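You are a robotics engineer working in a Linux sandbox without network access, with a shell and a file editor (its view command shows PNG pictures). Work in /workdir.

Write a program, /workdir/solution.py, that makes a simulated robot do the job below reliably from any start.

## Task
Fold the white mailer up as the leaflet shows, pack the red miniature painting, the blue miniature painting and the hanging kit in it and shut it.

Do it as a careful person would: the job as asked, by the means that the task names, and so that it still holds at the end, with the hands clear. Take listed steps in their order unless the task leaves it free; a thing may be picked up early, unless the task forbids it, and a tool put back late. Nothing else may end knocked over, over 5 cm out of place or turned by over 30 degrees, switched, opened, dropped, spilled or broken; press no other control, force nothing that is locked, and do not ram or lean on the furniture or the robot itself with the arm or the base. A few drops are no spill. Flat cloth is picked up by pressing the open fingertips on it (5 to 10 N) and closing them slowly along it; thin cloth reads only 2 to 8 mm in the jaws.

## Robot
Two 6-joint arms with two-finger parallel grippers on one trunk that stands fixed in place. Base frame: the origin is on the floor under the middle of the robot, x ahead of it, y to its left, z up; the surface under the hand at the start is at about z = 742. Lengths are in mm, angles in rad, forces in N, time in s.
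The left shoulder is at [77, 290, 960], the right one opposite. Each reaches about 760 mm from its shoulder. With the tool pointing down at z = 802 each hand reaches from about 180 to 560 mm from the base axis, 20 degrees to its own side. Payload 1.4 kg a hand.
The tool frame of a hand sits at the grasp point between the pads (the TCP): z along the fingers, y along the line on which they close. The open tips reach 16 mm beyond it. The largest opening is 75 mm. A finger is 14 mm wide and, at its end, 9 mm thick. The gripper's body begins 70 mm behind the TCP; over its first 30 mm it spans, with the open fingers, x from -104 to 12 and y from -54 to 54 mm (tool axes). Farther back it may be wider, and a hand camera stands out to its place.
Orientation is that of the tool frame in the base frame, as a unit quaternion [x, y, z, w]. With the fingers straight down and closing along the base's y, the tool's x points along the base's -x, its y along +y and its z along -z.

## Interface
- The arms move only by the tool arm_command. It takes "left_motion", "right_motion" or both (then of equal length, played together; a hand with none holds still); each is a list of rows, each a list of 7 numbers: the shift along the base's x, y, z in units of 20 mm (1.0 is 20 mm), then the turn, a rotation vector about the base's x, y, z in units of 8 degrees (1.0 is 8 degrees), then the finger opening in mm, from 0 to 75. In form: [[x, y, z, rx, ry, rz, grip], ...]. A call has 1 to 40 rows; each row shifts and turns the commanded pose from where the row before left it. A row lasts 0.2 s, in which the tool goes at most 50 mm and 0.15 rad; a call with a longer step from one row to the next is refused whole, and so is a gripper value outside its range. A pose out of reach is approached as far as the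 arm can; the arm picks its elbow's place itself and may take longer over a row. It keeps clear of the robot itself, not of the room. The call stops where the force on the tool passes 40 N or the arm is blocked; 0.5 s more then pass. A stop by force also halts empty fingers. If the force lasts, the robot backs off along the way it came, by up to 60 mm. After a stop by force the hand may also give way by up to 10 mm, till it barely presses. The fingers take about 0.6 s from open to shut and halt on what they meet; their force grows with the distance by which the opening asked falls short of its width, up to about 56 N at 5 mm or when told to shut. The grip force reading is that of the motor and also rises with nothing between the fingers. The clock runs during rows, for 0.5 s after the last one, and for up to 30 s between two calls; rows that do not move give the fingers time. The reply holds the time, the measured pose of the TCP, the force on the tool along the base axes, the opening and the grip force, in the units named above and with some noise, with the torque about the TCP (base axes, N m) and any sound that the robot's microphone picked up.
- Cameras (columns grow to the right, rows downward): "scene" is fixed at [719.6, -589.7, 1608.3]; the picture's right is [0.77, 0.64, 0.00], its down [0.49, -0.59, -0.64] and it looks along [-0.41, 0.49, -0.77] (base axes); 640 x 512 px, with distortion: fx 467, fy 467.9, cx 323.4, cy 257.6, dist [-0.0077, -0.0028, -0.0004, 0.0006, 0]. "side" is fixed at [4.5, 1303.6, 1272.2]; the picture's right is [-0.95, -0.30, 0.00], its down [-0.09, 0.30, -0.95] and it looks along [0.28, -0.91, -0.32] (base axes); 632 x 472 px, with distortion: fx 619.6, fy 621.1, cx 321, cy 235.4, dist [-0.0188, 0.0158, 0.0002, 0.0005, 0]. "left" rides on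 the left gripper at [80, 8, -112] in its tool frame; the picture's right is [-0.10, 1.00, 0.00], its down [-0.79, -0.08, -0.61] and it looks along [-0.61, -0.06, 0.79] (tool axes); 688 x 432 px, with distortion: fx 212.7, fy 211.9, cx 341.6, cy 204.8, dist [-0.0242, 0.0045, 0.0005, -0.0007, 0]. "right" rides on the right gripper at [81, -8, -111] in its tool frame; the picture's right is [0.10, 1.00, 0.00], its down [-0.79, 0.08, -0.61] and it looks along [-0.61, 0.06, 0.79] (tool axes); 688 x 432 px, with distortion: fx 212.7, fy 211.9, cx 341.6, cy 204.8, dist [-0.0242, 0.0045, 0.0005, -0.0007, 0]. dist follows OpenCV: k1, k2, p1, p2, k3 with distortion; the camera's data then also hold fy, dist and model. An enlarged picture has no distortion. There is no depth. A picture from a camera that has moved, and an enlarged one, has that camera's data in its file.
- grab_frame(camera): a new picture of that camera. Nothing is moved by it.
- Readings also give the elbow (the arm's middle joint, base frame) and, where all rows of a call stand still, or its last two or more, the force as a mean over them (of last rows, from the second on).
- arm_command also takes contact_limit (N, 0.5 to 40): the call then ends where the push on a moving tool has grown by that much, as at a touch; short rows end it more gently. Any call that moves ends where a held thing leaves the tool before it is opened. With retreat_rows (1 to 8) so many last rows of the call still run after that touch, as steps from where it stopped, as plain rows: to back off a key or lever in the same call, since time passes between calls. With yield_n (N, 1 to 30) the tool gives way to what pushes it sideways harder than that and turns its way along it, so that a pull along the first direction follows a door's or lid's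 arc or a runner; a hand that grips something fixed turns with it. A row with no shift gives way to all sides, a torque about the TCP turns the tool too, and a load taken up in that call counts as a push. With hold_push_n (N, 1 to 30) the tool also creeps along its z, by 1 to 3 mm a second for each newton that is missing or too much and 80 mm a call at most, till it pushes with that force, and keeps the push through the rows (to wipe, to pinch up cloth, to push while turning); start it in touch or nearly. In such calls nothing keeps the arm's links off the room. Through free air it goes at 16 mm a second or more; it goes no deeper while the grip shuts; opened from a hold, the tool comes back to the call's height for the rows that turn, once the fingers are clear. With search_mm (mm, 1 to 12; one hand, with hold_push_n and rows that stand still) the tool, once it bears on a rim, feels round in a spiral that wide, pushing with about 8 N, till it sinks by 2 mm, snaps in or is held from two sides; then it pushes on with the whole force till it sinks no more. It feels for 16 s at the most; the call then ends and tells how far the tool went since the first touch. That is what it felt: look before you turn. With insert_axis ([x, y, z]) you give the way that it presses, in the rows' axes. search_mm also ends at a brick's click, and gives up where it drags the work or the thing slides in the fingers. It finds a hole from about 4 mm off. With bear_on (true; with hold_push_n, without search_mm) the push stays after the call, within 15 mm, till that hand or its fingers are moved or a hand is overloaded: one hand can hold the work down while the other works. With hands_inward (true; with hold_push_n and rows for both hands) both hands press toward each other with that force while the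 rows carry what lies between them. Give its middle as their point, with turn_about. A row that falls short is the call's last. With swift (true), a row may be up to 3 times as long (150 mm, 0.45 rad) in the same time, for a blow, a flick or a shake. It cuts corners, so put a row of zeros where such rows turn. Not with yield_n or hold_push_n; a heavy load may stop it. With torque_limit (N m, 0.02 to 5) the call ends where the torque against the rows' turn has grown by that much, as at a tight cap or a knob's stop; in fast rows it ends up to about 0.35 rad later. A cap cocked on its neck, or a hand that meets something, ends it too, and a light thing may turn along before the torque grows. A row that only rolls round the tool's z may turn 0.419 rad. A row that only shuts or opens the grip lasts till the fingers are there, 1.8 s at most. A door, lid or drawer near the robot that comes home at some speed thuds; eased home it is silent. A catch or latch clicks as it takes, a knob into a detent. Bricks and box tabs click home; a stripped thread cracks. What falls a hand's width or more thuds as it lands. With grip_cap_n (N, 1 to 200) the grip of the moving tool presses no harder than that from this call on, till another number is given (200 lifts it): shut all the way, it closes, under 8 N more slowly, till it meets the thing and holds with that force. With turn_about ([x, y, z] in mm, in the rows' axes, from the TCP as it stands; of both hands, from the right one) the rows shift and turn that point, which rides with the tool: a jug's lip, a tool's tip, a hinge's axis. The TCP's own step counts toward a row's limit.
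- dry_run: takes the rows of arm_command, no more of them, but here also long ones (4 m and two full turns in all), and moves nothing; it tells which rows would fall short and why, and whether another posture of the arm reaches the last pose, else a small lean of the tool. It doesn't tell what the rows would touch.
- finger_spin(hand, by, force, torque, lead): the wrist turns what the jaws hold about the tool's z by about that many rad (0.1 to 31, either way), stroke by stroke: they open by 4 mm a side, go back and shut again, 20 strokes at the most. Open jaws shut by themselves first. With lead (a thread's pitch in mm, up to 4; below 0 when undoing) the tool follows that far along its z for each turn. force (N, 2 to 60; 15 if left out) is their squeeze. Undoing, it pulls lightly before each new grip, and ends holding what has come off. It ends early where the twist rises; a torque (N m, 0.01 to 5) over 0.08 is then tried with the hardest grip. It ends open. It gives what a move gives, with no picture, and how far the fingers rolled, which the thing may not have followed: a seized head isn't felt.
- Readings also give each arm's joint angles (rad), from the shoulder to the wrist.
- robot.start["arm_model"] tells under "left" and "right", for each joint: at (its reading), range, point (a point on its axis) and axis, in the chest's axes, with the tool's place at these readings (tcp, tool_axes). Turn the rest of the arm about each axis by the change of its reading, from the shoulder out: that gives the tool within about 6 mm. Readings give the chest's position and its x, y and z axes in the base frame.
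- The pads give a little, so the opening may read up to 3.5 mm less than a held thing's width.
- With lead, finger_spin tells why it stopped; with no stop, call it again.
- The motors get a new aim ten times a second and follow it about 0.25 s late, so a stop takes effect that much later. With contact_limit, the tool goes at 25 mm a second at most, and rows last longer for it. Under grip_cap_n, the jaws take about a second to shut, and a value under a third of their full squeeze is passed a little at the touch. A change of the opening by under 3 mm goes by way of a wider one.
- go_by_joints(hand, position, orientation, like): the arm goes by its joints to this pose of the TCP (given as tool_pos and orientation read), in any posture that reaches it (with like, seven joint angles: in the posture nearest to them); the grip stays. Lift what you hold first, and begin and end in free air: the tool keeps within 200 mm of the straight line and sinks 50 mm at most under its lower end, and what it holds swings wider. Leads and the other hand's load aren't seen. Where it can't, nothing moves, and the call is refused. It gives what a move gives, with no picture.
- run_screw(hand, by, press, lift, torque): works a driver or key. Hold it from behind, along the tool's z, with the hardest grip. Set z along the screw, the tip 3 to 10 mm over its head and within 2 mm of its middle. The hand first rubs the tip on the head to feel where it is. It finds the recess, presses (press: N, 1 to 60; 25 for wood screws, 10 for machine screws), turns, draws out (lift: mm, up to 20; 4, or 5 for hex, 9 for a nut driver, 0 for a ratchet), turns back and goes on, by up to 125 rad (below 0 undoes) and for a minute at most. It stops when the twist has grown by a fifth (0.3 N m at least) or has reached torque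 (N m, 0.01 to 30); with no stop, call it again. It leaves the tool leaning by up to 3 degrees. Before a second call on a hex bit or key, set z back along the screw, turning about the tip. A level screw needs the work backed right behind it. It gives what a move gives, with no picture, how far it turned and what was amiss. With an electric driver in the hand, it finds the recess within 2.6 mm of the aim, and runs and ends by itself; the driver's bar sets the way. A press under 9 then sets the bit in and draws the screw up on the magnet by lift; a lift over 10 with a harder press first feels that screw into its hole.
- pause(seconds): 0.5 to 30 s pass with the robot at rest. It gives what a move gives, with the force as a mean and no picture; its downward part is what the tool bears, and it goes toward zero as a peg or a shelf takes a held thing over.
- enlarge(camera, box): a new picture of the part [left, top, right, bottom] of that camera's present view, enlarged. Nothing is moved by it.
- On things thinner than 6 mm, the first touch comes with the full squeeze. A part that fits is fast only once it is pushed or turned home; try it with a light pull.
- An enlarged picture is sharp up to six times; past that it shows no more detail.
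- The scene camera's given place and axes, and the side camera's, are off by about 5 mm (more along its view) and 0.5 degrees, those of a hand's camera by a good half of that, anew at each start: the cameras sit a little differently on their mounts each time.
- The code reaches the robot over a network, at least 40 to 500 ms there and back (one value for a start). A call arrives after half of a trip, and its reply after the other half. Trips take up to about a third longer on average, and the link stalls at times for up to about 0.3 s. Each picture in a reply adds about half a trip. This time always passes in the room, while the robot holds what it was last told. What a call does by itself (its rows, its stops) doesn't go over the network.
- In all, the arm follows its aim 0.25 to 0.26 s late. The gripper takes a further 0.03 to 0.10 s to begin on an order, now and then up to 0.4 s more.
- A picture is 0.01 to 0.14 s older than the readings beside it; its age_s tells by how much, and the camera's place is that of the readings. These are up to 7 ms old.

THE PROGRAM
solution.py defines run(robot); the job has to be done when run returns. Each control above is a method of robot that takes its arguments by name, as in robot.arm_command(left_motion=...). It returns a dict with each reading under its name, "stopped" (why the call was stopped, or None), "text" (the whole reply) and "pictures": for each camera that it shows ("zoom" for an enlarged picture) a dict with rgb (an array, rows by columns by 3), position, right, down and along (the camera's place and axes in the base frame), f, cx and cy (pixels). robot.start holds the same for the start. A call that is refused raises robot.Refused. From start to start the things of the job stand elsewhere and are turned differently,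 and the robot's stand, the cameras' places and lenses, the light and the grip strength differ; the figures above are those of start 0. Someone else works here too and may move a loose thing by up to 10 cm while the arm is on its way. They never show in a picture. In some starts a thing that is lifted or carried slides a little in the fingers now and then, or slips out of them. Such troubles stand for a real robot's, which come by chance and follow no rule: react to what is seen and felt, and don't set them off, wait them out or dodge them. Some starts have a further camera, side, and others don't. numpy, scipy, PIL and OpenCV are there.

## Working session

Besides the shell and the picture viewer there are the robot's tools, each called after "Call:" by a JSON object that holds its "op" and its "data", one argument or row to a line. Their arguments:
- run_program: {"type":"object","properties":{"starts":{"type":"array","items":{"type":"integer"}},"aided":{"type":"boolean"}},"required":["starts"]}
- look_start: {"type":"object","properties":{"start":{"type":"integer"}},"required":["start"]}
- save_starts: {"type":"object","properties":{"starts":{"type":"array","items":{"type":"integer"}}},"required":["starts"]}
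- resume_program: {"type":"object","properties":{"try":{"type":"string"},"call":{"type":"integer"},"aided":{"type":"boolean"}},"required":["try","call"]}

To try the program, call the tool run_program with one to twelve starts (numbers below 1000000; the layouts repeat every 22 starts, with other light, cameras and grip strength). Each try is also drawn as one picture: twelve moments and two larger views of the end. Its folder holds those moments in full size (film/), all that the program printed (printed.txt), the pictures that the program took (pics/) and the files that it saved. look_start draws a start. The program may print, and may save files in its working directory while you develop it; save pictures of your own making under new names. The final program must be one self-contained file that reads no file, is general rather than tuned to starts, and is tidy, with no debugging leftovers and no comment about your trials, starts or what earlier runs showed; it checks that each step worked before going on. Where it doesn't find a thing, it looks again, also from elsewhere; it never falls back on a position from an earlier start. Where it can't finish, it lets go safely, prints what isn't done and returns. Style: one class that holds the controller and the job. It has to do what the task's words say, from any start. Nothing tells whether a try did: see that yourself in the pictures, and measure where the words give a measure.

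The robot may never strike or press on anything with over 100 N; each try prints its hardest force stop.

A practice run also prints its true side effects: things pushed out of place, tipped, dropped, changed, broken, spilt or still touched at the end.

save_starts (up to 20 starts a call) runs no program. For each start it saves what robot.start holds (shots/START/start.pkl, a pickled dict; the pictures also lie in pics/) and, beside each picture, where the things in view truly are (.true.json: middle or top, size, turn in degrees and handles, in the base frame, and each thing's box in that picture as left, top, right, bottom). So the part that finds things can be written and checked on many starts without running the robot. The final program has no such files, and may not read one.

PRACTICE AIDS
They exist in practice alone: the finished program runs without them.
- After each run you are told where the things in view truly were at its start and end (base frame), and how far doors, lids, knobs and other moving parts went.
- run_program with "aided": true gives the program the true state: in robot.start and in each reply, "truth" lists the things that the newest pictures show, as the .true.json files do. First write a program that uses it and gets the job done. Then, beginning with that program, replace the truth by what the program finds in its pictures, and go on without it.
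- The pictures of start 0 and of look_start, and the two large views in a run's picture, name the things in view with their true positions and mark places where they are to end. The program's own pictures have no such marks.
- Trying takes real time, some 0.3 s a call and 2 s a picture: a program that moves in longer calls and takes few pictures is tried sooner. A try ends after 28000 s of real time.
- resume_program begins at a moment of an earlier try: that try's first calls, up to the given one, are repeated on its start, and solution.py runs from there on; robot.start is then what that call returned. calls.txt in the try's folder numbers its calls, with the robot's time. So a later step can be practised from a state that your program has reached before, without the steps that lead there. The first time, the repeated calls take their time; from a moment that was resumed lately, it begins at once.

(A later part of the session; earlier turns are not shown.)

Call:
{"op": "run_program", "data": {
  "starts": [40,62,106,26],
  "aided": true
}}

```text
start 40: the program ran to its end; ended at 51 s after 31 calls; force stops 2, the hardest at 40 N; side effects: none; picture: runs/099_start40/film.png
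truly, at the start (base frame, mm): white mailer middle [411.0, 9.0, 744.0], turned -86.0 degrees; red miniature painting middle [258.0, 377.0, 750.0], turned 145.0 degrees; white mailer inside top [415.0, 9.0, 745.0], turned -86.0 degrees; blue miniature painting middle [290.0, 258.0, 750.0], turned 162.0 degrees; hanging kit middle [423.0, -422.0, 750.0], turned -80.0 degrees; white mailer right front ear middle [329.0, -113.0, 744.0], turned to 0.3 degrees (shut 90.0, open 0.0); white mailer right outer wall middle [421.0, -121.0, 744.0], turned to 0.0 degrees (shut 90.0, open 0.0); white mailer front wall middle [319.0, 2.0, 744.0], turned to 0.1 degrees (shut 90.0, open 0.0); white mailer left front ear middle [311.0, 117.0, 744.0], turned to 0.4 degrees (shut 90.0, open 0.0); white mailer right wall top middle [424.0, -160.0, 744.0], turned to 0.0 degrees (shut 90.0, open 0.0); white mailer left wall top middle [399.0, 178.0, 744.0], turned to -0.0 degrees (shut 90.0, open 0.0); white mailer right inner wall middle [427.0, -200.0, 744.0], turned to 0.1 degrees (shut 90.0, open 0.0); white mailer left inner wall middle [396.0, 217.0, 744.0], turned to 0.0 degrees (shut 90.0, open 0.0); white mailer left outer wall middle [402.0, 139.0, 744.0], turned to 0.2 degrees (shut 90.0, open 0.0); white mailer right back ear middle [511.0, -99.0, 744.0], turned to 0.4 degrees (shut 90.0, open 0.0); white mailer left back ear middle [494.0, 131.0, 744.0], turned to 0.5 degrees (shut 90.0, open 0.0)
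truly, at the end (base frame, mm): white mailer middle [417.0, 34.0, 744.0], turned -107.0 degrees; red miniature painting middle [258.0, 377.0, 750.0], turned 145.0 degrees; white mailer inside top [421.0, 33.0, 745.0], turned -107.0 degrees; blue miniature painting middle [290.0, 258.0, 750.0], turned 162.0 degrees; hanging kit middle [423.0, -422.0, 750.0], turned -80.0 degrees; white mailer left front ear middle [365.0, 171.0, 744.0], turned to 0.3 degrees (shut 90.0, open 0.0); white mailer left inner wall middle [480.0, 233.0, 744.0], turned to 0.0 degrees (shut 90.0, open 0.0); white mailer right inner wall middle [355.0, -166.0, 744.0], turned to 0.0 degrees (shut 90.0, open 0.0); white mailer left wall top middle [468.0, 196.0, 744.0], turned to -0.0 degrees (shut 90.0, open 0.0); white mailer left outer wall middle [456.0, 158.0, 744.0], turned to 0.0 degrees (shut 90.0, open 0.0); white mailer right wall top middle [366.0, -128.0, 743.0], turned to -0.0 degrees (shut 90.0, open 0.0); white mailer right outer wall middle [378.0, -90.0, 743.0], turned to -0.0 degrees (shut 90.0, open 0.0); white mailer right back ear middle [470.0, -104.0, 744.0], turned to 0.6 degrees (shut 90.0, open 0.0); white mailer front wall middle [329.0, 62.0, 744.0], turned to 0.1 degrees (shut 90.0, open 0.0); white mailer left back ear middle [539.0, 116.0, 744.0], turned to 1.1 degrees (shut 90.0, open 0.0); white mailer right front ear middle [295.0, -49.0, 744.0], turned to 0.4 degrees (shut 90.0, open 0.0)
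truly, parts that move: white mailer right front ear turns from 90 (shut) to 0 (open) degrees: 0.3 at the start, 0.3 to 0.4 on the way, 0.4 at the end; white mailer right outer wall turns from 90 (shut) to 0 (open) degrees: 0 at the start, 0 to 0 on the way, -0 at the end; white mailer front wall turns from 90 (shut) to 0 (open) degrees: 0.1 at the start, 0 to 0.1 on the way, 0.1 at the end; white mailer left front ear turns from 90 (shut) to 0 (open) degrees: 0.4 at the start, 0.3 to 0.4 on the way, 0.3 at the end; white mailer right wall top turns from 90 (shut) to 0 (open) degrees: 0 at the start, 0 to 0 on the way, -0 at the end; white mailer left wall top turns from 90 (shut) to 0 (open) degrees: -0 at the start, -0.2 to -0 on the way, -0 at the end; white mailer right inner wall turns from 90 (shut) to 0 (open) degrees: 0.1 at the start, 0 to 0.1 on the way, 0 at the end; white mailer left inner wall turns from 90 (shut) to 0 (open) degrees: 0 at the start, -0.1 to 0 on the way, 0 at the end

start 62: the program ran to its end; ended at 50 s after 31 calls; force stops 1, the hardest at 40 N; side effects: none; picture: runs/099_start62/film.png
truly, at the start (base frame, mm): white mailer middle [412.0, 7.0, 743.0], turned -85.0 degrees; red miniature painting middle [258.0, 377.0, 750.0], turned 145.0 degrees; white mailer inside top [416.0, 8.0, 745.0], turned -85.0 degrees; blue miniature painting middle [290.0, 258.0, 750.0], turned 162.0 degrees; hanging kit middle [423.0, -422.0, 750.0], turned -80.0 degrees; white mailer right front ear middle [331.0, -115.0, 744.0], turned to 0.3 degrees (shut 90.0, open 0.0); white mailer left inner wall middle [395.0, 216.0, 743.0], turned to 0.0 degrees (shut 90.0, open 0.0); white mailer front wall middle [320.0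, -1.0, 744.0], turned to 0.1 degrees (shut 90.0, open 0.0); white mailer left wall top middle [398.0, 176.0, 743.0], turned to -0.0 degrees (shut 90.0, open 0.0); white mailer left outer wall middle [402.0, 137.0, 743.0], turned to 0.0 degrees (shut 90.0, open 0.0); white mailer left front ear middle [311.0, 114.0, 744.0], turned to 0.5 degrees (shut 90.0, open 0.0); white mailer right outer wall middle [423.0, -122.0, 743.0], turned to 0.0 degrees (shut 90.0, open 0.0); white mailer right wall top middle [427.0, -162.0, 744.0], turned to 0.0 degrees (shut 90.0, open 0.0); white mailer right inner wall middle [430.0, -201.0, 744.0], turned to 0.1 degrees (shut 90.0, open 0.0); white mailer left back ear middle [494.0, 130.0, 744.0], turned to 0.4 degrees (shut 90.0, open 0.0); white mailer right back ear middle [513.0, -100.0, 744.0], turned to 0.4 degrees (shut 90.0, open 0.0)
truly, at the end (base frame, mm): white mailer middle [441.0, 35.0, 743.0], turned -114.0 degrees; red miniature painting middle [258.0, 377.0, 750.0], turned 145.0 degrees; white mailer inside top [444.0, 33.0, 745.0], turned -114.0 degrees; blue miniature painting middle [290.0, 258.0, 750.0], turned 162.0 degrees; hanging kit middle [423.0, -422.0, 750.0], turned -80.0 degrees; white mailer left front ear middle [405.0, 178.0, 744.0], turned to 0.4 degrees (shut 90.0, open 0.0); white mailer right inner wall middle [354.0, -155.0, 744.0], turned to 0.0 degrees (shut 90.0, open 0.0); white mailer left wall top middle [511.0, 189.0, 744.0], turned to -0.0 degrees (shut 90.0, open 0.0); white mailer left inner wall middle [527.0, 225.0, 744.0], turned to -0.0 degrees (shut 90.0, open 0.0); white mailer left outer wall middle [495.0, 153.0, 744.0], turned to 0.1 degrees (shut 90.0, open 0.0); white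 mailer right wall top middle [370.0, -120.0, 744.0], turned to -0.0 degrees (shut 90.0, open 0.0); white mailer front wall middle [356.0, 73.0, 744.0], turned to 0.0 degrees (shut 90.0, open 0.0); white mailer right outer wall middle [387.0, -83.0, 744.0], turned to 0.0 degrees (shut 90.0, open 0.0); white mailer right back ear middle [476.0, -108.0, 744.0], turned to 0.5 degrees (shut 90.0, open 0.0); white mailer right lid wing middle [563.0, -141.0, 744.0], turned to 0.0 degrees (shut 90.0, open 0.0); white mailer right front ear middle [310.0, -32.0, 744.0], turned to 0.3 degrees (shut 90.0, open 0.0)
truly, parts that move: white mailer right front ear turns from 90 (shut) to 0 (open) degrees: 0.3 at the start, 0.3 to 0.3 on the way, 0.3 at the end; white mailer left inner wall turns from 90 (shut) to 0 (open) degrees: 0 at the start, -0.1 to 0 on the way, -0 at the end; white mailer front wall turns from 90 (shut) to 0 (open) degrees: 0.1 at the start, -0.1 to 0.1 on the way, 0 at the end; white mailer left wall top turns from 90 (shut) to 0 (open) degrees: -0 at the start, -0.2 to -0 on the way, -0 at the end; white mailer left outer wall turns from 90 (shut) to 0 (open) degrees: 0 at the start, 0 to 0.4 on the way, 0.1 at the end; white mailer left front ear turns from 90 (shut) to 0 (open) degrees: 0.5 at the start, 0.4 to 0.5 on the way, 0.4 at the end; white mailer right outer wall turns from 90 (shut) to 0 (open) degrees: 0 at the start, 0 to 0 on the way, 0 at the end; white mailer right wall top turns from 90 (shut) to 0 (open) degrees: 0 at the start, 0 to 0 on the way, -0 at the end

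start 106: the program ran to its end; ended at 57 s after 32 calls; force stops 1, the hardest at 40 N; side effects: none; picture: runs/099_start106/film.png
truly, at the start (base frame, mm): white mailer middle [413.0, 8.0, 744.0], turned -85.0 degrees; red miniature painting middle [258.0, 377.0, 750.0], turned 145.0 degrees; white mailer inside top [417.0, 9.0, 745.0], turned -85.0 degrees; blue miniature painting middle [290.0, 258.0, 750.0], turned 162.0 degrees; hanging kit middle [423.0, -422.0, 750.0], turned -80.0 degrees; white mailer right front ear middle [332.0, -115.0, 744.0], turned to 0.3 degrees (shut 90.0, open 0.0); white mailer left inner wall middle [394.0, 217.0, 744.0], turned to 0.0 degrees (shut 90.0, open 0.0); white mailer left wall top middle [398.0, 178.0, 744.0], turned to -0.0 degrees (shut 90.0, open 0.0); white mailer left outer wall middle [401.0, 138.0, 744.0], turned to 0.1 degrees (shut 90.0, open 0.0); white mailer left front ear middle [311.0, 115.0, 744.0], turned to 0.3 degrees (shut 90.0, open 0.0); white mailer front wall middle [321.0, 0.0, 744.0], turned to 0.1 degrees (shut 90.0, open 0.0); white mailer right outer wall middle [425.0, -121.0, 744.0], turned to 0.0 degrees (shut 90.0, open 0.0); white mailer right wall top middle [428.0, -161.0, 744.0], turned to 0.0 degrees (shut 90.0, open 0.0); white mailer right inner wall middle [432.0, -200.0, 744.0], turned to 0.1 degrees (shut 90.0, open 0.0); white mailer left back ear middle [494.0, 131.0, 744.0], turned to 0.4 degrees (shut 90.0, open 0.0); white mailer right back ear middle [515.0, -98.0, 744.0], turned to 0.3 degrees (shut 90.0, open 0.0)
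truly, at the end (base frame, mm): white mailer middle [419.0, 28.0, 744.0], turned -97.0 degrees; red miniature painting middle [258.0, 377.0, 750.0], turned 145.0 degrees; white mailer inside top [423.0, 27.0, 745.0], turned -97.0 degrees; blue miniature painting middle [290.0, 258.0, 750.0], turned 162.0 degrees; hanging kit middle [423.0, -422.0, 750.0], turned -80.0 degrees; white mailer left inner wall middle [445.0, 235.0, 744.0], turned to -0.1 degrees (shut 90.0, open 0.0); white mailer left wall top middle [440.0, 196.0, 744.0], turned to -0.1 degrees (shut 90.0, open 0.0); white mailer right inner wall middle [393.0, -180.0, 744.0], turned to 0.0 degrees (shut 90.0, open 0.0); white mailer left front ear middle [342.0, 153.0, 744.0], turned to 0.3 degrees (shut 90.0, open 0.0); white mailer left outer wall middle [435.0, 157.0, 744.0], turned to 0.1 degrees (shut 90.0, open 0.0); white mailer right wall top middle [398.0, -141.0, 744.0], turned to -0.0 degrees (shut 90.0, open 0.0); white mailer right outer wall middle [403.0, -101.0, 744.0], turned to 0.0 degrees (shut 90.0, open 0.0); white mailer right front ear middle [314.0, -75.0, 744.0], turned to 0.2 degrees (shut 90.0, open 0.0); white mailer left back ear middle [524.0, 131.0, 744.0], turned to 1.3 degrees (shut 90.0, open 0.0); white mailer right back ear middle [496.0, -98.0, 744.0], turned to 0.4 degrees (shut 90.0, open 0.0); white mailer front wall middle [327.0, 39.0, 744.0], turned to -0.1 degrees (shut 90.0, open 0.0)
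truly, parts that move: white mailer right front ear turns from 90 (shut) to 0 (open) degrees: 0.3 at the start, 0.2 to 0.3 on the way, 0.2 at the end; white mailer left inner wall turns from 90 (shut) to 0 (open) degrees: 0 at the start, -0.1 to 0 on the way, -0.1 at the end; white mailer left wall top turns from 90 (shut) to 0 (open) degrees: -0 at the start, -0.1 to -0 on the way, -0.1 at the end; white mailer left outer wall turns from 90 (shut) to 0 (open) degrees: 0.1 at the start, 0 to 0.1 on the way, 0.1 at the end; white mailer left front ear turns from 90 (shut) to 0 (open) degrees: 0.3 at the start, 0.3 to 0.3 on the way, 0.3 at the end; white mailer front wall turns from 90 (shut) to 0 (open) degrees: 0.1 at the start, -0.1 to 0.1 on the way, -0.1 at the end; white mailer right outer wall turns from 90 (shut) to 0 (open) degrees: 0 at the start, 0 to 0 on the way, 0 at the end; white mailer right wall top turns from 90 (shut) to 0 (open) degrees: 0 at the start, 0 to 0 on the way, -0 at the end

start 26: the program ran to its end; ended at 180 s after 89 calls; force stops 6, the hardest at 40 N; side effects: none; picture: runs/099_start26/film.png
truly, at the start (base frame, mm): white mailer middle [469.0, -7.0, 744.0], turned -89.0 degrees; red miniature painting middle [316.0, 238.0, 750.0], turned -133.0 degrees; white mailer inside top [473.0, -7.0, 745.0], turned -89.0 degrees; blue miniature painting middle [259.0, 93.0, 750.0], turned 147.0 degrees; hanging kit middle [468.0, -373.0, 750.0], turned 128.0 degrees; white mailer right front ear middle [379.0, -124.0, 744.0], turned to 0.2 degrees (shut 90.0, open 0.0); white mailer left front ear middle [376.0, 106.0, 744.0], turned to 0.4 degrees (shut 90.0, open 0.0); white mailer left inner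 wall middle [466.0, 202.0, 744.0], turned to 0.4 degrees (shut 90.0, open 0.0); white mailer left wall top middle [466.0, 163.0, 743.0], turned to 0.4 degrees (shut 90.0, open 0.0); white mailer left outer wall middle [467.0, 123.0, 743.0], turned to -0.0 degrees (shut 90.0, open 0.0); white mailer right wall top middle [472.0, -177.0, 744.0], turned to 0.0 degrees (shut 90.0, open 0.0); white mailer right inner wall middle [472.0, -216.0, 744.0], turned to 0.1 degrees (shut 90.0, open 0.0); white mailer right outer wall middle [471.0, -137.0, 744.0], turned to -0.0 degrees (shut 90.0, open 0.0); white mailer front wall middle [376.0, -9.0, 744.0], turned to 0.1 degrees (shut 90.0, open 0.0); white mailer left back ear middle [559.0, 109.0, 744.0], turned to 0.2 degrees (shut 90.0, open 0.0); white mailer right back ear middle [563.0, -121.0, 744.0], turned to 0.1 degrees (shut 90.0, open 0.0)
truly, at the end (base frame, mm): white mailer middle [536.0, -44.0, 745.0], turned -52.0 degrees; red miniature painting middle [316.0, 238.0, 750.0], turned -133.0 degrees; white mailer inside top [539.0, -41.0, 746.0], turned -52.0 degrees; blue miniature painting middle [259.0, 93.0, 750.0], turned 147.0 degrees; hanging kit middle [468.0, -373.0, 750.0], turned 128.0 degrees; white mailer left inner wall middle [406.0, 120.0, 745.0], turned to 0.2 degrees (shut 90.0, open 0.0); white mailer left wall top middle [431.0, 89.0, 745.0], turned to 0.4 degrees (shut 90.0, open 0.0); white mailer front wall middle [464.0, -102.0, 745.0], turned to 0.1 degrees (shut 90.0, open 0.0); white mailer right front ear middle [536.0, -191.0, 746.0], turned to -0.6 degrees (shut 90.0, open 0.0); white mailer left outer wall middle [455.0, 58.0, 744.0], turned to 0.8 degrees (shut 90.0, open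 0.0); leaflet middle [588.0, 334.0, 875.0], turned -61.0 degrees; white mailer left back ear middle [536.0, 103.0, 745.0], turned to 0.8 degrees (shut 90.0, open 0.0); white mailer left front ear middle [393.0, -11.0, 745.0], turned to 0.7 degrees (shut 90.0, open 0.0); white mailer left lid wing middle [612.0, 156.0, 747.0], turned to -0.1 degrees (shut 90.0, open 0.0); white mailer right outer wall middle [617.0, -146.0, 745.0], turned to -0.2 degrees (shut 90.0, open 0.0); white mailer right wall top middle [642.0, -177.0, 745.0], turned to -0.3 degrees (shut 90.0, open 0.0)
truly, parts that move: white mailer right front ear turns from 90 (shut) to 0 (open) degrees: 0.2 at the start, -0.6 to 0.4 on the way, -0.6 at the end; white mailer left front ear turns from 90 (shut) to 0 (open) degrees: 0.4 at the start, 0.3 to 1.2 on the way, 0.7 at the end; white mailer left inner wall turns from 90 (shut) to 0 (open) degrees: 0.4 at the start, -0.1 to 0.4 on the way, 0.2 at the end; white mailer left wall top turns from 90 (shut) to 0 (open) degrees: 0.4 at the start, -0.2 to 0.5 on the way, 0.4 at the end; white mailer left outer wall turns from 90 (shut) to 0 (open) degrees: -0 at the start, -0.1 to 1.5 on the way, 0.8 at the end; white mailer right wall top turns from 90 (shut) to 0 (open) degrees: 0 at the start, -0.6 to 0 on the way, -0.3 at the end; white mailer right inner wall turns from 90 (shut) to 0 (open) degrees: 0.1 at the start, -0.6 to 0.1 on the way, -0.5 at the end; white mailer right outer wall turns from 90 (shut) to 0 (open) degrees: -0 at the start, -1 to 0.4 on the way, -0.2 at the end
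```

```bash
cd /workdir/dev; for n in 40 62 106 26; do echo == $n; cat ../runs/099_start$n/log.txt | sed -E 's/; the commanded.*//; s/\(the readings.*//; s/stopped in row//; s/the force on the tool passed its limit at//; s/array//g' | grep -v "rocked [012] \|calibrated" | cut -c1-130 | head -40; done
```

```text
== 40
   leaflet (([-372.6,  614.9,   -5. ]), ([-134.6,  203.5,    0. ])) 4
   !! 13  6 (right hand):  40 N 
   !! 15  1 (right hand):  40 N 
  [30] rocked 3.5 box [-36. 420. -18.] {}
  [31] rocked 5 box [-36. 420. -18.] {}
  [32] rocked 6 box [-36. 420. -18.] {}
   leaflet (([-372. ,  634.2,   -5.2]), ([-179.2,  159.6,    0. ])) 0
  [51] end box [-34. 417. -17.] {}
== 62
   leaflet (([-372.5,  612.4,   -4.8]), ([-135.1,  203.8,    0. ])) 4
   !! 14  2 (right hand):  40 N 
  [28] rocked 3.5 box [-37. 442. -25.] {}
  [29] rocked 5 box [-37. 442. -25.] {}
  [30] rocked 6 box [-37. 442. -25.] {}
   leaflet (([-365.4,  638. ,   -5.1]), ([-185.1,  121.6,    0. ])) 0
  [50] end box [-35. 441. -24.] {}
== 106
   leaflet (([-376.9,  614.1,   -4.7]), ([-134.8,  202.4,    0. ])) 5
   !! 15  1 (right hand): the arm was blocked (hand on something outside)
  [29] rocked 3.5 box [-16. 423.   4.] {'L': 4.1}
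   !! 17  2 (right hand):  40 N 
  [30] rocked 5 box [-30. 422.  -7.] {}
  [35] rocked 6 box [-30. 422.  -7.] {}
   leaflet (([-379. ,  636.5,   -6.6]), ([-158.3,  182.1,    0. ])) 0
  [56] end box [-28. 419.  -7.] {}
== 26
   leaflet (([-349.9,  618.7,    5.7]), ([-125.3,  182. ,    0. ])) 11
   !! 14  2 (right hand): the arm was blocked (hand on something outside)
   !! 15  20 (right hand): the arm was blocked (hand on something outside)
   !! 16  20 (right hand): the arm was blocked (hand on something outside)
  [31] rocked 3.5 box [ 12. 480.   5.] leaf [-278.6  644.6    2. ] corner [-65.5 178.3] {}
   !! 17  20 (right hand):  40 N 
  [36] rocked 5 box [ 11. 480.   5.] leaf [-278.3  648.5    1. ] corner [-64.  178.4] {}
  [41] rocked 6 box [ 10. 479.   4.] leaf [-275.   652.5    0. ] corner [-62.7 178.3] {'L': 2.0}
   leaflet (([-299.6,  627.4,    2.6]), ([-64.8, 175.1,   0. ])) 66
   !! 31 None ['right hand out of reach, approached as far as the arm can: row 8 (row 8: the arm would meet the other arm; short b
   !! 32 None ['right hand out of reach, approached as far as the arm can: row 1 (row 1: the arm would meet the other arm; short b
   !! 35  1 (right hand): the arm was blocked (hand on something outside)
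  [76] rocked 3.5 box [  2. 482.   5.] {'L': 1.7}
  [77] rocked 5 box [  1. 483.   5.] {'L': 1.8}
   !! 38  1 (right hand):  40 N 
  [78] rocked 6 box [  2. 487.   5.] {}
   !! 39 None ['left hand out of reach, approached as far as the arm can: row 5 (row 5: the arm would meet the other arm; short by
   leaflet (([-344.7,  583.4,    9. ]), ([-101.3,  172.5,    0. ])) 17
   !! 53  6 (right hand):  40 N 
   !! 54  20 (right hand):  40 N 
   !! 55  2 (right hand):  40 N 
   !! 56  14 (right hand):  40 N 
  [114] rocked 3.5 box [ 35. 507.  21.] leaf [-289.7  581.4   14. ] corner [-68.  160.2] {'L': 3.8}
  [119] rocked 5 box [ 33. 514.  21.] leaf [-294.3  590.    13. ] corner [-70.4 159. ] {'L': 2.8}
  [119] rocked 6 box [ 32. 513.  21.] leaf [-294.3  593.    13. ] corner [-68.  162.4] {'B': 2.6}
   leaflet (([-294.5,  518.5,   20.1]), ([-73.4, 154.1,   0. ])) 79
   !! 73  6 (right hand): the arm was blocked (hand on something outside)
   !! 75  1 (right hand): the arm was blocked (hand on something outside)
   !! 76  20 (right hand): the arm was blocked (hand on something outside)
  [159] rocked 3.5 box [ 66. 522.  33.] {'L': 2.1}
  [164] rocked 5 box [ 64. 531.  34.] {'L': 1.6}
  [165] rocked 6 box [ 64. 530.  34.] {'B': 1.9}
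   leaflet (([-295.4,  488.3,   30.5]), ([-73.3, 143.1,   0. ])) 89
Traceback (most recent call last):
  File "/workdir/dev/h.py", line 102, in main
    try: job(d)
         ~~~^^^
  File "solution.py", line 13, in job
    d.free_blank(); d.rest(); d.picture('scene'); d.tr('end')
    ~~~~~~~~~~~~^^
```

```bash
cd /workdir; ls; ls src dev; wc -l src/*.py
```

```text
dev
pics
runs
shots
solution.py
src
start0
summ.py
v
w
dev:
__pycache__
cal33.pkl
cal37.pkl
card.py
col.py
dp.py
dry.pkl
dry.py
e1.py
e2.py
e3.py
e4.py
ed.py
ev.py
ev2.py
final.py
geo.py
h.py
lg.py
lib.py
lidlog.py
mk.py
off.py
outl.py
pl.py
rect.py
rig.py
sm.py
sol.py
t1.py
t10.py
t11.py
t12.py
t13.py
t14.py
t15.py
t16.py
t17.py
t18.py
t19.py
t2.py
t20.py
t21.py
t22.py
t23.py
t24.py
t25.py
t26.py
t27.py
t28.py
t29.py
t3.py
t30.py
t31.py
t32.py
t33.py
t34.py
t35.py
t36.py
t37.py
t38.py
t39.py
t4.py
t5.py
t6.py
t7.py
t8.py
t9.py
tb.py
te.py
view.py
vis.py
wrapper.py
x93.py
x96.py
x98.py
x99.py

src:
a_head.py
b_ctl.py
c_eye.py
d_cal.py
e_fold.py
e_goods.py
f_lid.py
g_job.py
  148 src/a_head.py
  301 src/b_ctl.py
  335 src/c_eye.py
  115 src/d_cal.py
  509 src/e_fold.py
  153 src/e_goods.py
  141 src/f_lid.py
   47 src/g_job.py
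 1749 total
```

```bash
cd /workdir; cat src/a_head.py src/b_ctl.py
```

```text
"""Folds the white mailer, packs the two paintings and the hanging kit into it and shuts it.

Room frame: x to the robot's right, y ahead of it, z up from the table (mm, degrees).
Mailer frame: origin under the middle of its floor, x to its right wall, y to its back wall.
"""
import contextlib
import itertools
import re
from collections import namedtuple

import cv2
import numpy as np
from scipy.ndimage import map_coordinates
from scipy.signal import fftconvolve
from scipy.spatial.distance import cdist
from scipy.spatial.transform import Rotation


def rot(vector):
    return cv2.Rodrigues(np.array(vector, float))[0]


def unrot(matrix):
    return Rotation.from_matrix(matrix[:3, :3]).as_rotvec()


def spin(axis, degrees):
    return rot(np.eye(3)['xyz'.index(axis)] * np.radians(degrees))


def pose(turn, place):
    matrix = np.eye(4)
    matrix[:3, :3], matrix[:3, 3] = turn, place
    return matrix


def flat(x, y, heading=0.0):
    """A pose on the table."""
    return pose(spin('z', heading), (x, y, 0))


def up(height):
    return pose(np.eye(3), (0, 0, height))


def unflat(matrix):
    return np.array([matrix[0, 3], matrix[1, 3], np.degrees(np.arctan2(matrix[1, 0], matrix[0, 0]))])


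def carry(matrix, points):
    return np.asarray(points, float) @ matrix[:3, :3].T + matrix[:3, 3]


def polar(radius, degrees):
    return radius * np.array([np.cos(np.radians(degrees)), np.sin(np.radians(degrees))])


def wrap(degrees, period=360):
    return (degrees + period / 2) % period - period / 2


def refine(misses, guess, rounds, soft):
    """Least squares that heeds misses beyond `soft` less and less. Gives the fit, its misses and its weight matrix."""
    guess = np.array(guess, float)
    for _ in range(rounds):
        now = misses(guess)
        heed = 1 / np.sqrt(1 + (now / soft) ** 2)
        slopes = np.array([(misses(guess + 0.01 * unit) - now) * 100 * heed for unit in np.eye(len(guess))])
        weight = slopes @ slopes.T + 1e-6 * np.eye(len(guess))
        guess -= np.linalg.solve(weight, slopes @ (now * heed))
    return guess, misses(guess), weight


def mirrored(half):
    return half + [(-x, y) for x, y in half[::-1] if x]


inv = np.linalg.inv
norm = np.linalg.norm

HANDS = ('left', 'right')
SIGN = {'left': -1, 'right': 1}
OTHER = {'left': 'right', 'right': 'left'}
ROOM = pose(spin('z', -90), (0, 0, 742))  # the room frame in the robot's base frame
JOINTS = [0, 1, 3, 4, 5, 6]
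SPRINGS = np.array([80, 80, 80, 10, 10, 10])  # stiffness of the joints, N m per rad
FRICTION = np.radians([.15, .35, .22, .25, .23, .2])  # the lag that their friction causes
DOWN = np.array([[0., -1, 0], [-1, 0, 0], [0, 0, -1]])  # fingers down, camera toward the robot
TIP = 16.0  # from the TCP to the fingertips
PAD = 8.4  # thickness of a fingertip
CARD = 2.8
WALL = 73.0
LEAFLET = (420, 193)  # width and depth of the leaflet's stand
CELL = 5
TABLE = np.stack(np.meshgrid(np.arange(-800, 801, CELL), np.arange(50, 901, CELL), [CARD]), -1)[:, :, 0]

# Where the mailer is worked on: x, y and heading.
SIDEWAYS = (150, 420, 90)
STRAIGHT = (0, 388, 0)
CLOSE_BY = (0, 350, 0)
REST = ((265, 365, 200), 25, 5, -5)  # where the right hand rests and looks from: place, lean, pitch and roll

# The blank, panel by panel: parent, a point of the crease, its axis, outline when flat.
PANELS = {
    'floor': (None, (0, 0), (1, 0), mirrored([(93.5, -56.5), (93.5, 56.5)])),
    'front': ('floor', (0, -56.5), (-1, 0), mirrored(
        [(0, -118.6), (5.4, -120), (9.6, -124), (11.1, -129.6), (90.3, -129.6), (90.3, -56.5)])),
    'back': ('floor', (0, 56.5), (1, 0), mirrored([(90.3, 56.5), (90.3, 130.2)])),
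    'lid': ('back', (0, 130), (1, 0), mirrored([(82.6, 130), (82.6, 240.5)])),
    'flap': ('lid', (0, 240.5), (1, 0), mirrored(
        [(77.3, 240.5), (77.3, 286.3), (76, 293), (71.3, 300.7), (64, 305.6), (55, 307.3)]))}
SIDE_PANELS = {
    'front ear': ('front', 90, [(90, -127.5), (117.5, -125.8), (142.2, -111.8), (142.2, -64.2), (138.3, -60.3),
                                (90, -60.3)]),
    'back ear': ('back', 90, [(90, 60.3), (138.3, 60.3), (142.2, 64.2), (142.2, 111.8), (117.5, 125.8), (90, 127.5)]),
    'outer': ('floor', 93.5, [(93.5, -58), (166.5, -58), (166.5, 58), (93.5, 58)]),
    'top': ('outer', 166.5, [(166.5, -53.7), (173, -53.7), (173, 53.7), (166.5, 53.7)]),
    'inner': ('top', 173, [(173, -53.5), (244, -50.7), (244, -41), (247, -38.5), (247, -21), (244, -18.5),
                           (244, 18.5), (247, 21), (247, 38.5), (244, 41), (244, 50.7), (173, 53.5)]),
    'wing': ('lid', 82.6, [(82.6, 132.8), (92.7, 134.3), (105, 139), (113, 144), (121, 150.6), (135, 164.8),
                           (146, 179.6), (145.8, 210.8), (82.6, 233.6)])}
PANELS.update({
    f'{hand} {name}': (f'{hand} {parent}' if parent in SIDE_PANELS else parent, (SIGN[hand] * crease, 0),
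                       (0, -SIGN[hand]), [(SIGN[hand] * x, y) for x, y in outline][::SIGN[hand]])
    for hand in HANDS for name, (parent, crease, outline) in SIDE_PANELS.items()})
LID_PANELS = ['lid', 'flap', 'left wing', 'right wing']

PLAY = {'front': (-4, 120), 'back': (40, 100), 'lid': (-12, 104), 'flap': (-12, 130), 'ear': (-76, 130),
        'outer': (-2, 94), 'top': (-2, 100), 'inner': (-2, 112), 'wing': (-8, 130)}  # the angles that creases may have

# Points on the card's edges in a view: panel, place in the blank, pixel, outward direction, and whether they are clear.
Contour = namedtuple('Contour', 'panels points pixels outward clear')

# The mailer as views show it: how well they bear it out, the share of its outline found, its pose and its creases.
Fit = namedtuple('Fit', 'evidence share box bend')

# A stop on a hand's way: pose, opening, the force to push with, and where that force acts
# (how far across the jaws, and how far behind the fingertips).
Stop = namedtuple('Stop', 'pose opening push across behind', defaults=(None, (0, 0, 0), 0.0, 0.0))

# What is packed, in this order: size, and colour (hue, its spread, least saturation).
GOODS = {'red miniature painting': ((75, 52, 16), (0, 16, 0.43)),
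         'blue miniature painting': ((75, 52, 16), (217, 25, 0.31)),
         'hanging kit': ((70, 44, 16), (50, 10, 0.51))}
LEANS = (0, 12, -12, 24, -24, 36)  # of a hand that takes one of them, along its length
PACKING_LEANS = (18, 12, 24)


class Failure(Exception):
    """A step cannot be done."""


class Packer:
    """The controller of both arms, their eyes, and the job."""

    def __init__(self, robot):
        self.robot = robot
        self.reading = {key: value for key, value in robot.start.items() if key != 'pictures'}
        self.chain = {hand: self.read_chain(robot.start, hand) for hand in HANDS}
        self.errors = {hand: np.zeros(24) for hand in HANDS}
        self.command = {hand: self.read_pose(hand) for hand in HANDS}
        self.grip = {hand: min(75.0, self.reading[f'{hand}_width']) for hand in HANDS}
        self.droop = {hand: np.zeros(6) for hand in HANDS}
        self.adrift = set()  # hands whose call ended early, so that their commanded pose is known only roughly
        self.tint = {camera: np.ones(3, np.float32) for camera in (*HANDS, 'scene')}  # gains against colour casts
        self.brink = None  # the y of the table's near edge
        self.box = None  # the mailer's pose
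        self.bend = dict.fromkeys(PANELS, 0.0)  # the angle of each panel's crease
        self.chart, self.rim_panel, self.rim_point, self.rim_direction = self.survey()
        self.goods = {}  # the poses of the goods that lie on the table
        self.load = None  # the hand that holds one of them, its name, and the grasp
        self.clicks = 0

    # ------------------------------------------------------------ kinematics

    @staticmethod
    def read_chain(start, hand):
        model = start['arm_model'][hand]
        chest = inv(ROOM) @ pose(np.eye(3), start['chest position'])
        axes = np.array(model['axis'], float)[JOINTS] @ chest[:3, :3].T
        tool = pose(Rotation.from_matrix(np.array(model['tool_axes']).T).as_matrix(), model['tcp'])
        return {'at': np.array(model['at'])[JOINTS], 'range': np.array(model['range'])[JOINTS],
                'points': carry(chest, np.array(model['point'])[JOINTS]),
                'axes': axes / norm(axes, axis=1)[:, None], 'tool': chest @ tool}

    def forward(self, hand, joints):
        """The tool's pose, the joints' axes and a point on each, as the motors have them."""
        chain, link, axes, points = self.chain[hand], np.eye(4), [], []
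        for axis, point, angle in zip(chain['axes'], chain['points'], joints - chain['at']):
            axes.append(link[:3, :3] @ axis)
            points.append(carry(link, point))
            turn = rot(axis * angle)
            link = link @ pose(turn, point - turn @ point)
        return link @ chain['tool'], np.array(axes), np.array(points)

    def inverse(self, hand, goal, joints=None):
        """Joint angles for a pose, and the miss that is left."""
        limits = self.chain[hand]['range']
        joints = np.array([0.5, 0.5, 1.4, 1.0, 1.55, 0.5]) if joints is None else joints.copy()
        for _ in range(60):
            tool, axes, points = self.forward(hand, joints)
            miss = np.r_[goal[:3, 3] - tool[:3, 3], 200 * unrot(goal[:3, :3] @ tool[:3, :3].T)]
            if norm(miss) < 0.05:
                break
            jacobian = np.vstack([np.cross(axes, tool[:3, 3] - points).T, 200 * axes.T])
            step = np.linalg.solve(jacobian.T @ jacobian + 25 * np.eye(6), jacobian.T @ miss)
            before = joints
            joints = np.clip(joints + step * min(1, 0.4 / np.abs(step).max()), limits[:, 0] + .06, limits[:, 1] - .06)
            if np.abs(joints - before).max() < 1e-4:
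                break
        return joints, norm(miss)

    def true_pose(self, hand, joints, errors=None):
        """The tool's pose with the joints' offsets, their sag and the shoulder's misplacement."""
        errors = self.errors[hand] if errors is None else errors
        tool, axes, points = self.forward(hand, joints)
        order = np.arange(6)[:, None]
        levers = (carry(tool, (-44, 0, -110)) - points + (order < 3) * (points[3] - points)
                  + (order < 2) * 1.3 * (points[2] - points))
        load = (axes * np.cross(levers, (0, 0, -1))).sum(1) / 100
        turn, middle = rot(np.radians(errors[12:15])), np.array([0, 400, 0])
        shoulder = pose(turn, middle - turn @ middle + errors[15:18])
        return shoulder @ self.forward(hand, joints + np.radians(errors[:6] + errors[6:12] * load))[0]

    def read_pose(self, hand):
        turn = Rotation.from_quat(self.reading[f'{hand}_orientation']).as_matrix()
        return inv(ROOM) @ pose(turn, self.reading[f'{hand}_tool_pos'])

    def read_joints(self, hand):
        return self.inverse(hand, self.read_pose(hand), np.array(self.reading[f'{hand}_joint angles'])[JOINTS])[0]

    def where(self, hand):
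        return self.true_pose(hand, self.read_joints(hand))

    def motor_joints(self, hand, goal):
        """The readings at which the tool truly is at the goal, or as near as it gets, and the miss."""
        joints, asked = None, goal
        for _ in range(3):
            joints, miss = self.inverse(hand, asked, joints)
            asked = goal @ inv(self.true_pose(hand, joints)) @ self.forward(hand, joints)[0]
        return joints, miss

    def wind_up(self, hand, joints, push, across, behind):
        """How far beyond their angles the soft joints must be sent for a fingertip to push with a force."""
        tool, axes, points = self.forward(hand, joints)
        return np.cross(axes, carry(tool, (0, -SIGN[hand] * across, TIP - behind)) - points) @ push / 1000 / SPRINGS

    def order_pose(self, hand, joints):
        limits = self.chain[hand]['range']
        return self.forward(hand, np.clip(joints, limits[:, 0] + .06, limits[:, 1] - .06))[0]

    def wound(self, hand, stop):
        """The pose that a hand is sent to for a stop."""
        joints = self.inverse(hand, stop.pose)[0]
        return self.order_pose(hand, joints + self.wind_up(hand, joints, stop.push, stop.across, stop.behind))

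    @staticmethod
    def aim(hand, place, lean=0.0, pitch=0.0, roll=0.0, across=0.0, back=0.0):
        """A tool pose, written for the right hand and mirrored for the left.

        The fingertips point inward by lean and ahead by pitch; roll turns the camera outward. The point that
        comes to the place lies level with the tips, `across` from the middle of the jaws (outward at roll 0)
        and `back` toward the camera.
        """
        turn = spin('y', lean) @ spin('x', pitch) @ spin('z', roll) @ DOWN
        goal = pose(turn, np.array(place, float) - turn @ (back, -across, TIP))
        return goal if hand == 'right' else np.diag([-1., 1, 1, 1]) @ goal @ np.diag([1., -1, 1, 1])

    @staticmethod
    def finger_points(opening, spacing=9):
        points = []
        for z in np.arange(TIP, -67, -spacing):
            slope = np.interp(-z, (-16, 15, 37, 49), (-6, -35, -59, -98))
            thick = np.interp(-z, (-16, 55), (PAD, 21))
            points += [(x, side * (opening / 2 + depth), z) for side in (-1, 1) for depth in (0, thick)
                       for x in np.linspace(slope, 6, int((6 - slope) / spacing) + 2)]
        return np.array(points)

    def hull(self, hand, goal, opening):
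        """The arm at a pose as parts made of balls (middles, radius); None if it is out of reach."""
        joints, miss = self.inverse(hand, goal)
        if miss > 1:
            return None
        _, axes, points = self.forward(hand, joints)

        def block(low, high):
            return carry(goal, list(itertools.product(*(np.linspace(a, b, int((b - a) / 15) + 2)
                                                        for a, b in zip(low, high)))))

        return {'fingers': (carry(goal, self.finger_points(opening)), 0),
                'body': (block((-101, -51, -97), (9, 51, -73)), 4),
                'camera': (block((76, -17, -134), (100, 17, -110)), 4),
                'bracket': (carry(goal, np.linspace((-20, 0, -150), (80, 0, -135), 8)), 10),
                'motor': (carry(goal, np.linspace((-44, 0, -110), (-44, 0, -200), 7)), 32),
                'wrist': (np.r_[np.linspace(points[4] - 20 * axes[4], points[4], 3),
                                np.linspace(points[3] - 20 * axes[3], points[3] + 20 * axes[3], 4)], 35),
                'forearm': (np.linspace(points[2], points[3], 12), 30)}

    @staticmethod
    def gap(one, other):
        """The distance between two hulls."""
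        return min(cdist(a, b).min() - r - s for a, r in one.values() for b, s in other.values())

    @staticmethod
    def trunk_gap(hull):
        low, high = np.array([-400, -110, 98]), np.array([400, 145, 131])
        return min(norm(np.maximum(0, np.maximum(low - points, points - high)), axis=1).min() - radius
                   for part, (points, radius) in hull.items() if part != 'forearm')

    def margin(self, hand, goal, opening=0):
        """How much room an arm has at a pose: to the trunk, to the table and to its joints' ends."""
        hull = self.hull(hand, goal, opening)
        if hull is None:
            return -99.0
        joints, (low, high) = self.inverse(hand, goal)[0], self.chain[hand]['range'].T
        return min(self.trunk_gap(hull) - 18, 3 * np.degrees(np.minimum(joints - low, high - joints).min() - .06),
                   *(points[:, 2].min() - radius for part, (points, radius) in hull.items() if part != 'fingers'))

    # ------------------------------------------------------------ motion

    def call(self, control, **arguments):
        reply = getattr(self.robot, control)(**arguments)
        self.reading.update({key: value for key, value in reply.items() if key != 'pictures'})
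        self.clicks += reply['text'].count('click')
        return reply

    def rows(self, hand, stops, step, turn):
        """The rows that lead through the stops, each with the number of its stop."""
        rows, here, grip = [], self.command[hand], self.grip[hand]
        for number, (goal, opening) in enumerate(stops):
            grip = grip if opening is None else opening
            shift = ROOM[:3, :3] @ (goal[:3, 3] - here[:3, 3])
            twist = ROOM[:3, :3] @ unrot(goal[:3, :3] @ here[:3, :3].T)
            count = int(max(1, np.ceil(norm(shift) / step), np.ceil(norm(twist) / turn)))
            row = [*(shift / count / 20).tolist(), *(np.degrees(twist) / count / 8).tolist(), float(grip)]
            rows += [(row, number)] * count
            here = goal
        return rows

    def play(self, stops, step=30, turn=0.13, **options):
        """Takes the motors through their stops; False if the call ended early.

        Card that leaves the jaws ends a call too, and then the hands go on to the stops that are left.
        """
        rows = {hand: self.rows(hand, path, step, turn) for hand, path in stops.items()}
        count = max(map(len, rows.values()))
        rows = {hand: part + [([0.0] * 6 + part[-1][0][6:], part[-1][1])] * (count - len(part))
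                for hand, part in rows.items()}
        for first in range(0, count, 40):
            motions = {f'{hand}_motion': [row for row, _ in part[first:first + 40]] for hand, part in rows.items()}
            reply = self.call('arm_command', **motions, **options)
            short = re.search(r'\(row (\d+):[^)]*short by', reply['text'])
            ended = short or re.search(r'row (\d+)', reply['stopped'] or '')
            done = min(count, first + (int(ended[1]) if ended else 40))
            for hand, part in rows.items():
                for row, _ in part[first:done]:
                    twist, shift = np.radians(row[3:6]) * 8 @ ROOM[:3, :3], 20 * np.array(row[:3]) @ ROOM[:3, :3]
                    self.command[hand] = pose(rot(twist) @ self.command[hand][:3, :3], self.command[hand][:3, 3] + shift)
                    self.grip[hand] = row[6]
            if reply['stopped']:
                self.command, self.adrift = {hand: self.read_pose(hand) for hand in HANDS}, set(HANDS)
            if short or reply['stopped']:
                self.adrift |= set(stops)
                return 'left the tool' in (reply['stopped'] or '') and self.play(
                    {hand: path[rows[hand][done - 1][1]:] for hand, path in stops.items()}, step, turn, **options)
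        return True

    def orders(self, hand, path, frame=np.eye(4)):
        """For each stop: the joint angles that are wanted, those to be sent to get them, and the opening."""
        orders, before = [], self.read_joints(hand)
        for stop in path if isinstance(path, list) else [path]:
            stop = Stop(*stop) if isinstance(stop, tuple) else Stop(stop)
            wanted, miss = self.motor_joints(hand, frame @ stop.pose)
            if miss > 30:
                raise Failure(f'a place is out of reach of the {hand} hand')
            wind_up = self.wind_up(hand, wanted, frame[:3, :3] @ stop.push, stop.across, stop.behind)
            orders.append((wanted, wanted + self.lag(hand, wanted - before) + wind_up, stop.opening))
            before = wanted
        return orders

    def move(self, paths, frame=np.eye(4), settle=0, **options):
        """Moves hands through true poses, given in the frame. A stop is a pose or a Stop."""
        orders = {hand: self.orders(hand, path, frame) for hand, path in paths.items()}
        arrived = self.play({hand: [(self.order_pose(hand, sent), opening) for _, sent, opening in part]
                             for hand, part in orders.items()}, **options)
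        for _ in range(settle):
            late = {}
            for hand, (*_, (wanted, sent, _)) in orders.items():
                if norm((self.forward(hand, wanted)[0] - self.read_pose(hand))[:3, 3]) > 1.2:
                    sent += wanted - self.read_joints(hand)
                    late[hand] = [(self.order_pose(hand, sent), None)]
            arrived = arrived and (not late or self.play(late))
        return arrived

    def way(self, hand, stop, frame=np.eye(4)):
        """Stops on the straight way to a goal, with the wrist turning as its joints allow."""
        stop = Stop(*stop) if isinstance(stop, tuple) else Stop(stop)
        here, goal = self.where(hand), frame @ stop.pose
        start, end = self.read_joints(hand), self.motor_joints(hand, goal)[0]
        return [Stop(pose(self.true_pose(hand, start + share * (end - start))[:3, :3],
                          here[:3, 3] + share * (goal - here)[:3, 3]), stop.opening)
                for share in np.linspace(0, 1, int(np.abs(end - start).max() / 0.8) + 2)[1:]]

    def travel(self, goals, frame=np.eye(4), **options):
        """Takes free hands straight to their goals."""
        for hand in goals:
            expected = self.order_pose(hand, self.read_joints(hand) + self.droop[hand])
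            if hand in self.adrift or norm((expected - self.command[hand])[:3, 3]) > 8:
                self.anchor(hand)
        return self.move({hand: self.way(hand, stop, frame) for hand, stop in goals.items()},
                         step=45, turn=0.14, **options)

    def can_do(self, *turns):
        """Asks the robot whether the hands could take these turns, each a hand and its stops, one after the other."""
        motions = {f'{hand}_motion': [] for hand in HANDS}
        for hand, path in turns:
            try:
                stops = [(self.order_pose(hand, sent), 0) for _, sent, _ in self.orders(hand, path)]
            except Failure:
                return False
            rows = [row for row, _ in self.rows(hand, stops, 1000, 3)]
            motions[f'{hand}_motion'] += rows
            motions[f'{OTHER[hand]}_motion'] += [[0.0] * 7] * len(rows)
        return 'short' not in self.call('dry_run', **motions)['text']

    def lag(self, hand, travel):
        """By how much the joints, held back by friction and weight, end short of their orders."""
        return self.droop[hand] + FRICTION * np.tanh(travel / 0.004)

    def anchor(self, hand):
        """Orders a free hand to its own place in absolute terms, so that its commanded pose is known exactly."""
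        goal = self.order_pose(hand, self.read_joints(hand) + self.droop[hand])
        place = ROOM @ goal
        self.call('go_by_joints', hand=hand, position=place[:3, 3].tolist(),
                  orientation=Rotation.from_matrix(place[:3, :3]).as_quat().tolist(),
                  like=self.reading[f'{hand}_joint angles'])
        self.command[hand] = goal
        self.adrift -= {hand}

    def shift(self, offsets, opening=None, **options):
        """Moves hands by offsets in the room, from where they were last sent."""
        return self.play({hand: [(pose(np.eye(3), offset) @ self.command[hand], opening)]
                          for hand, offset in offsets.items()}, **options)

    def jaws(self, hand, opening, force=200):
        """Opens or shuts the jaws and tells how wide they then are."""
        self.play({hand: [(self.command[hand], opening)] * 2}, grip_cap_n=force)
        return self.reading[f'{hand}_width']
```

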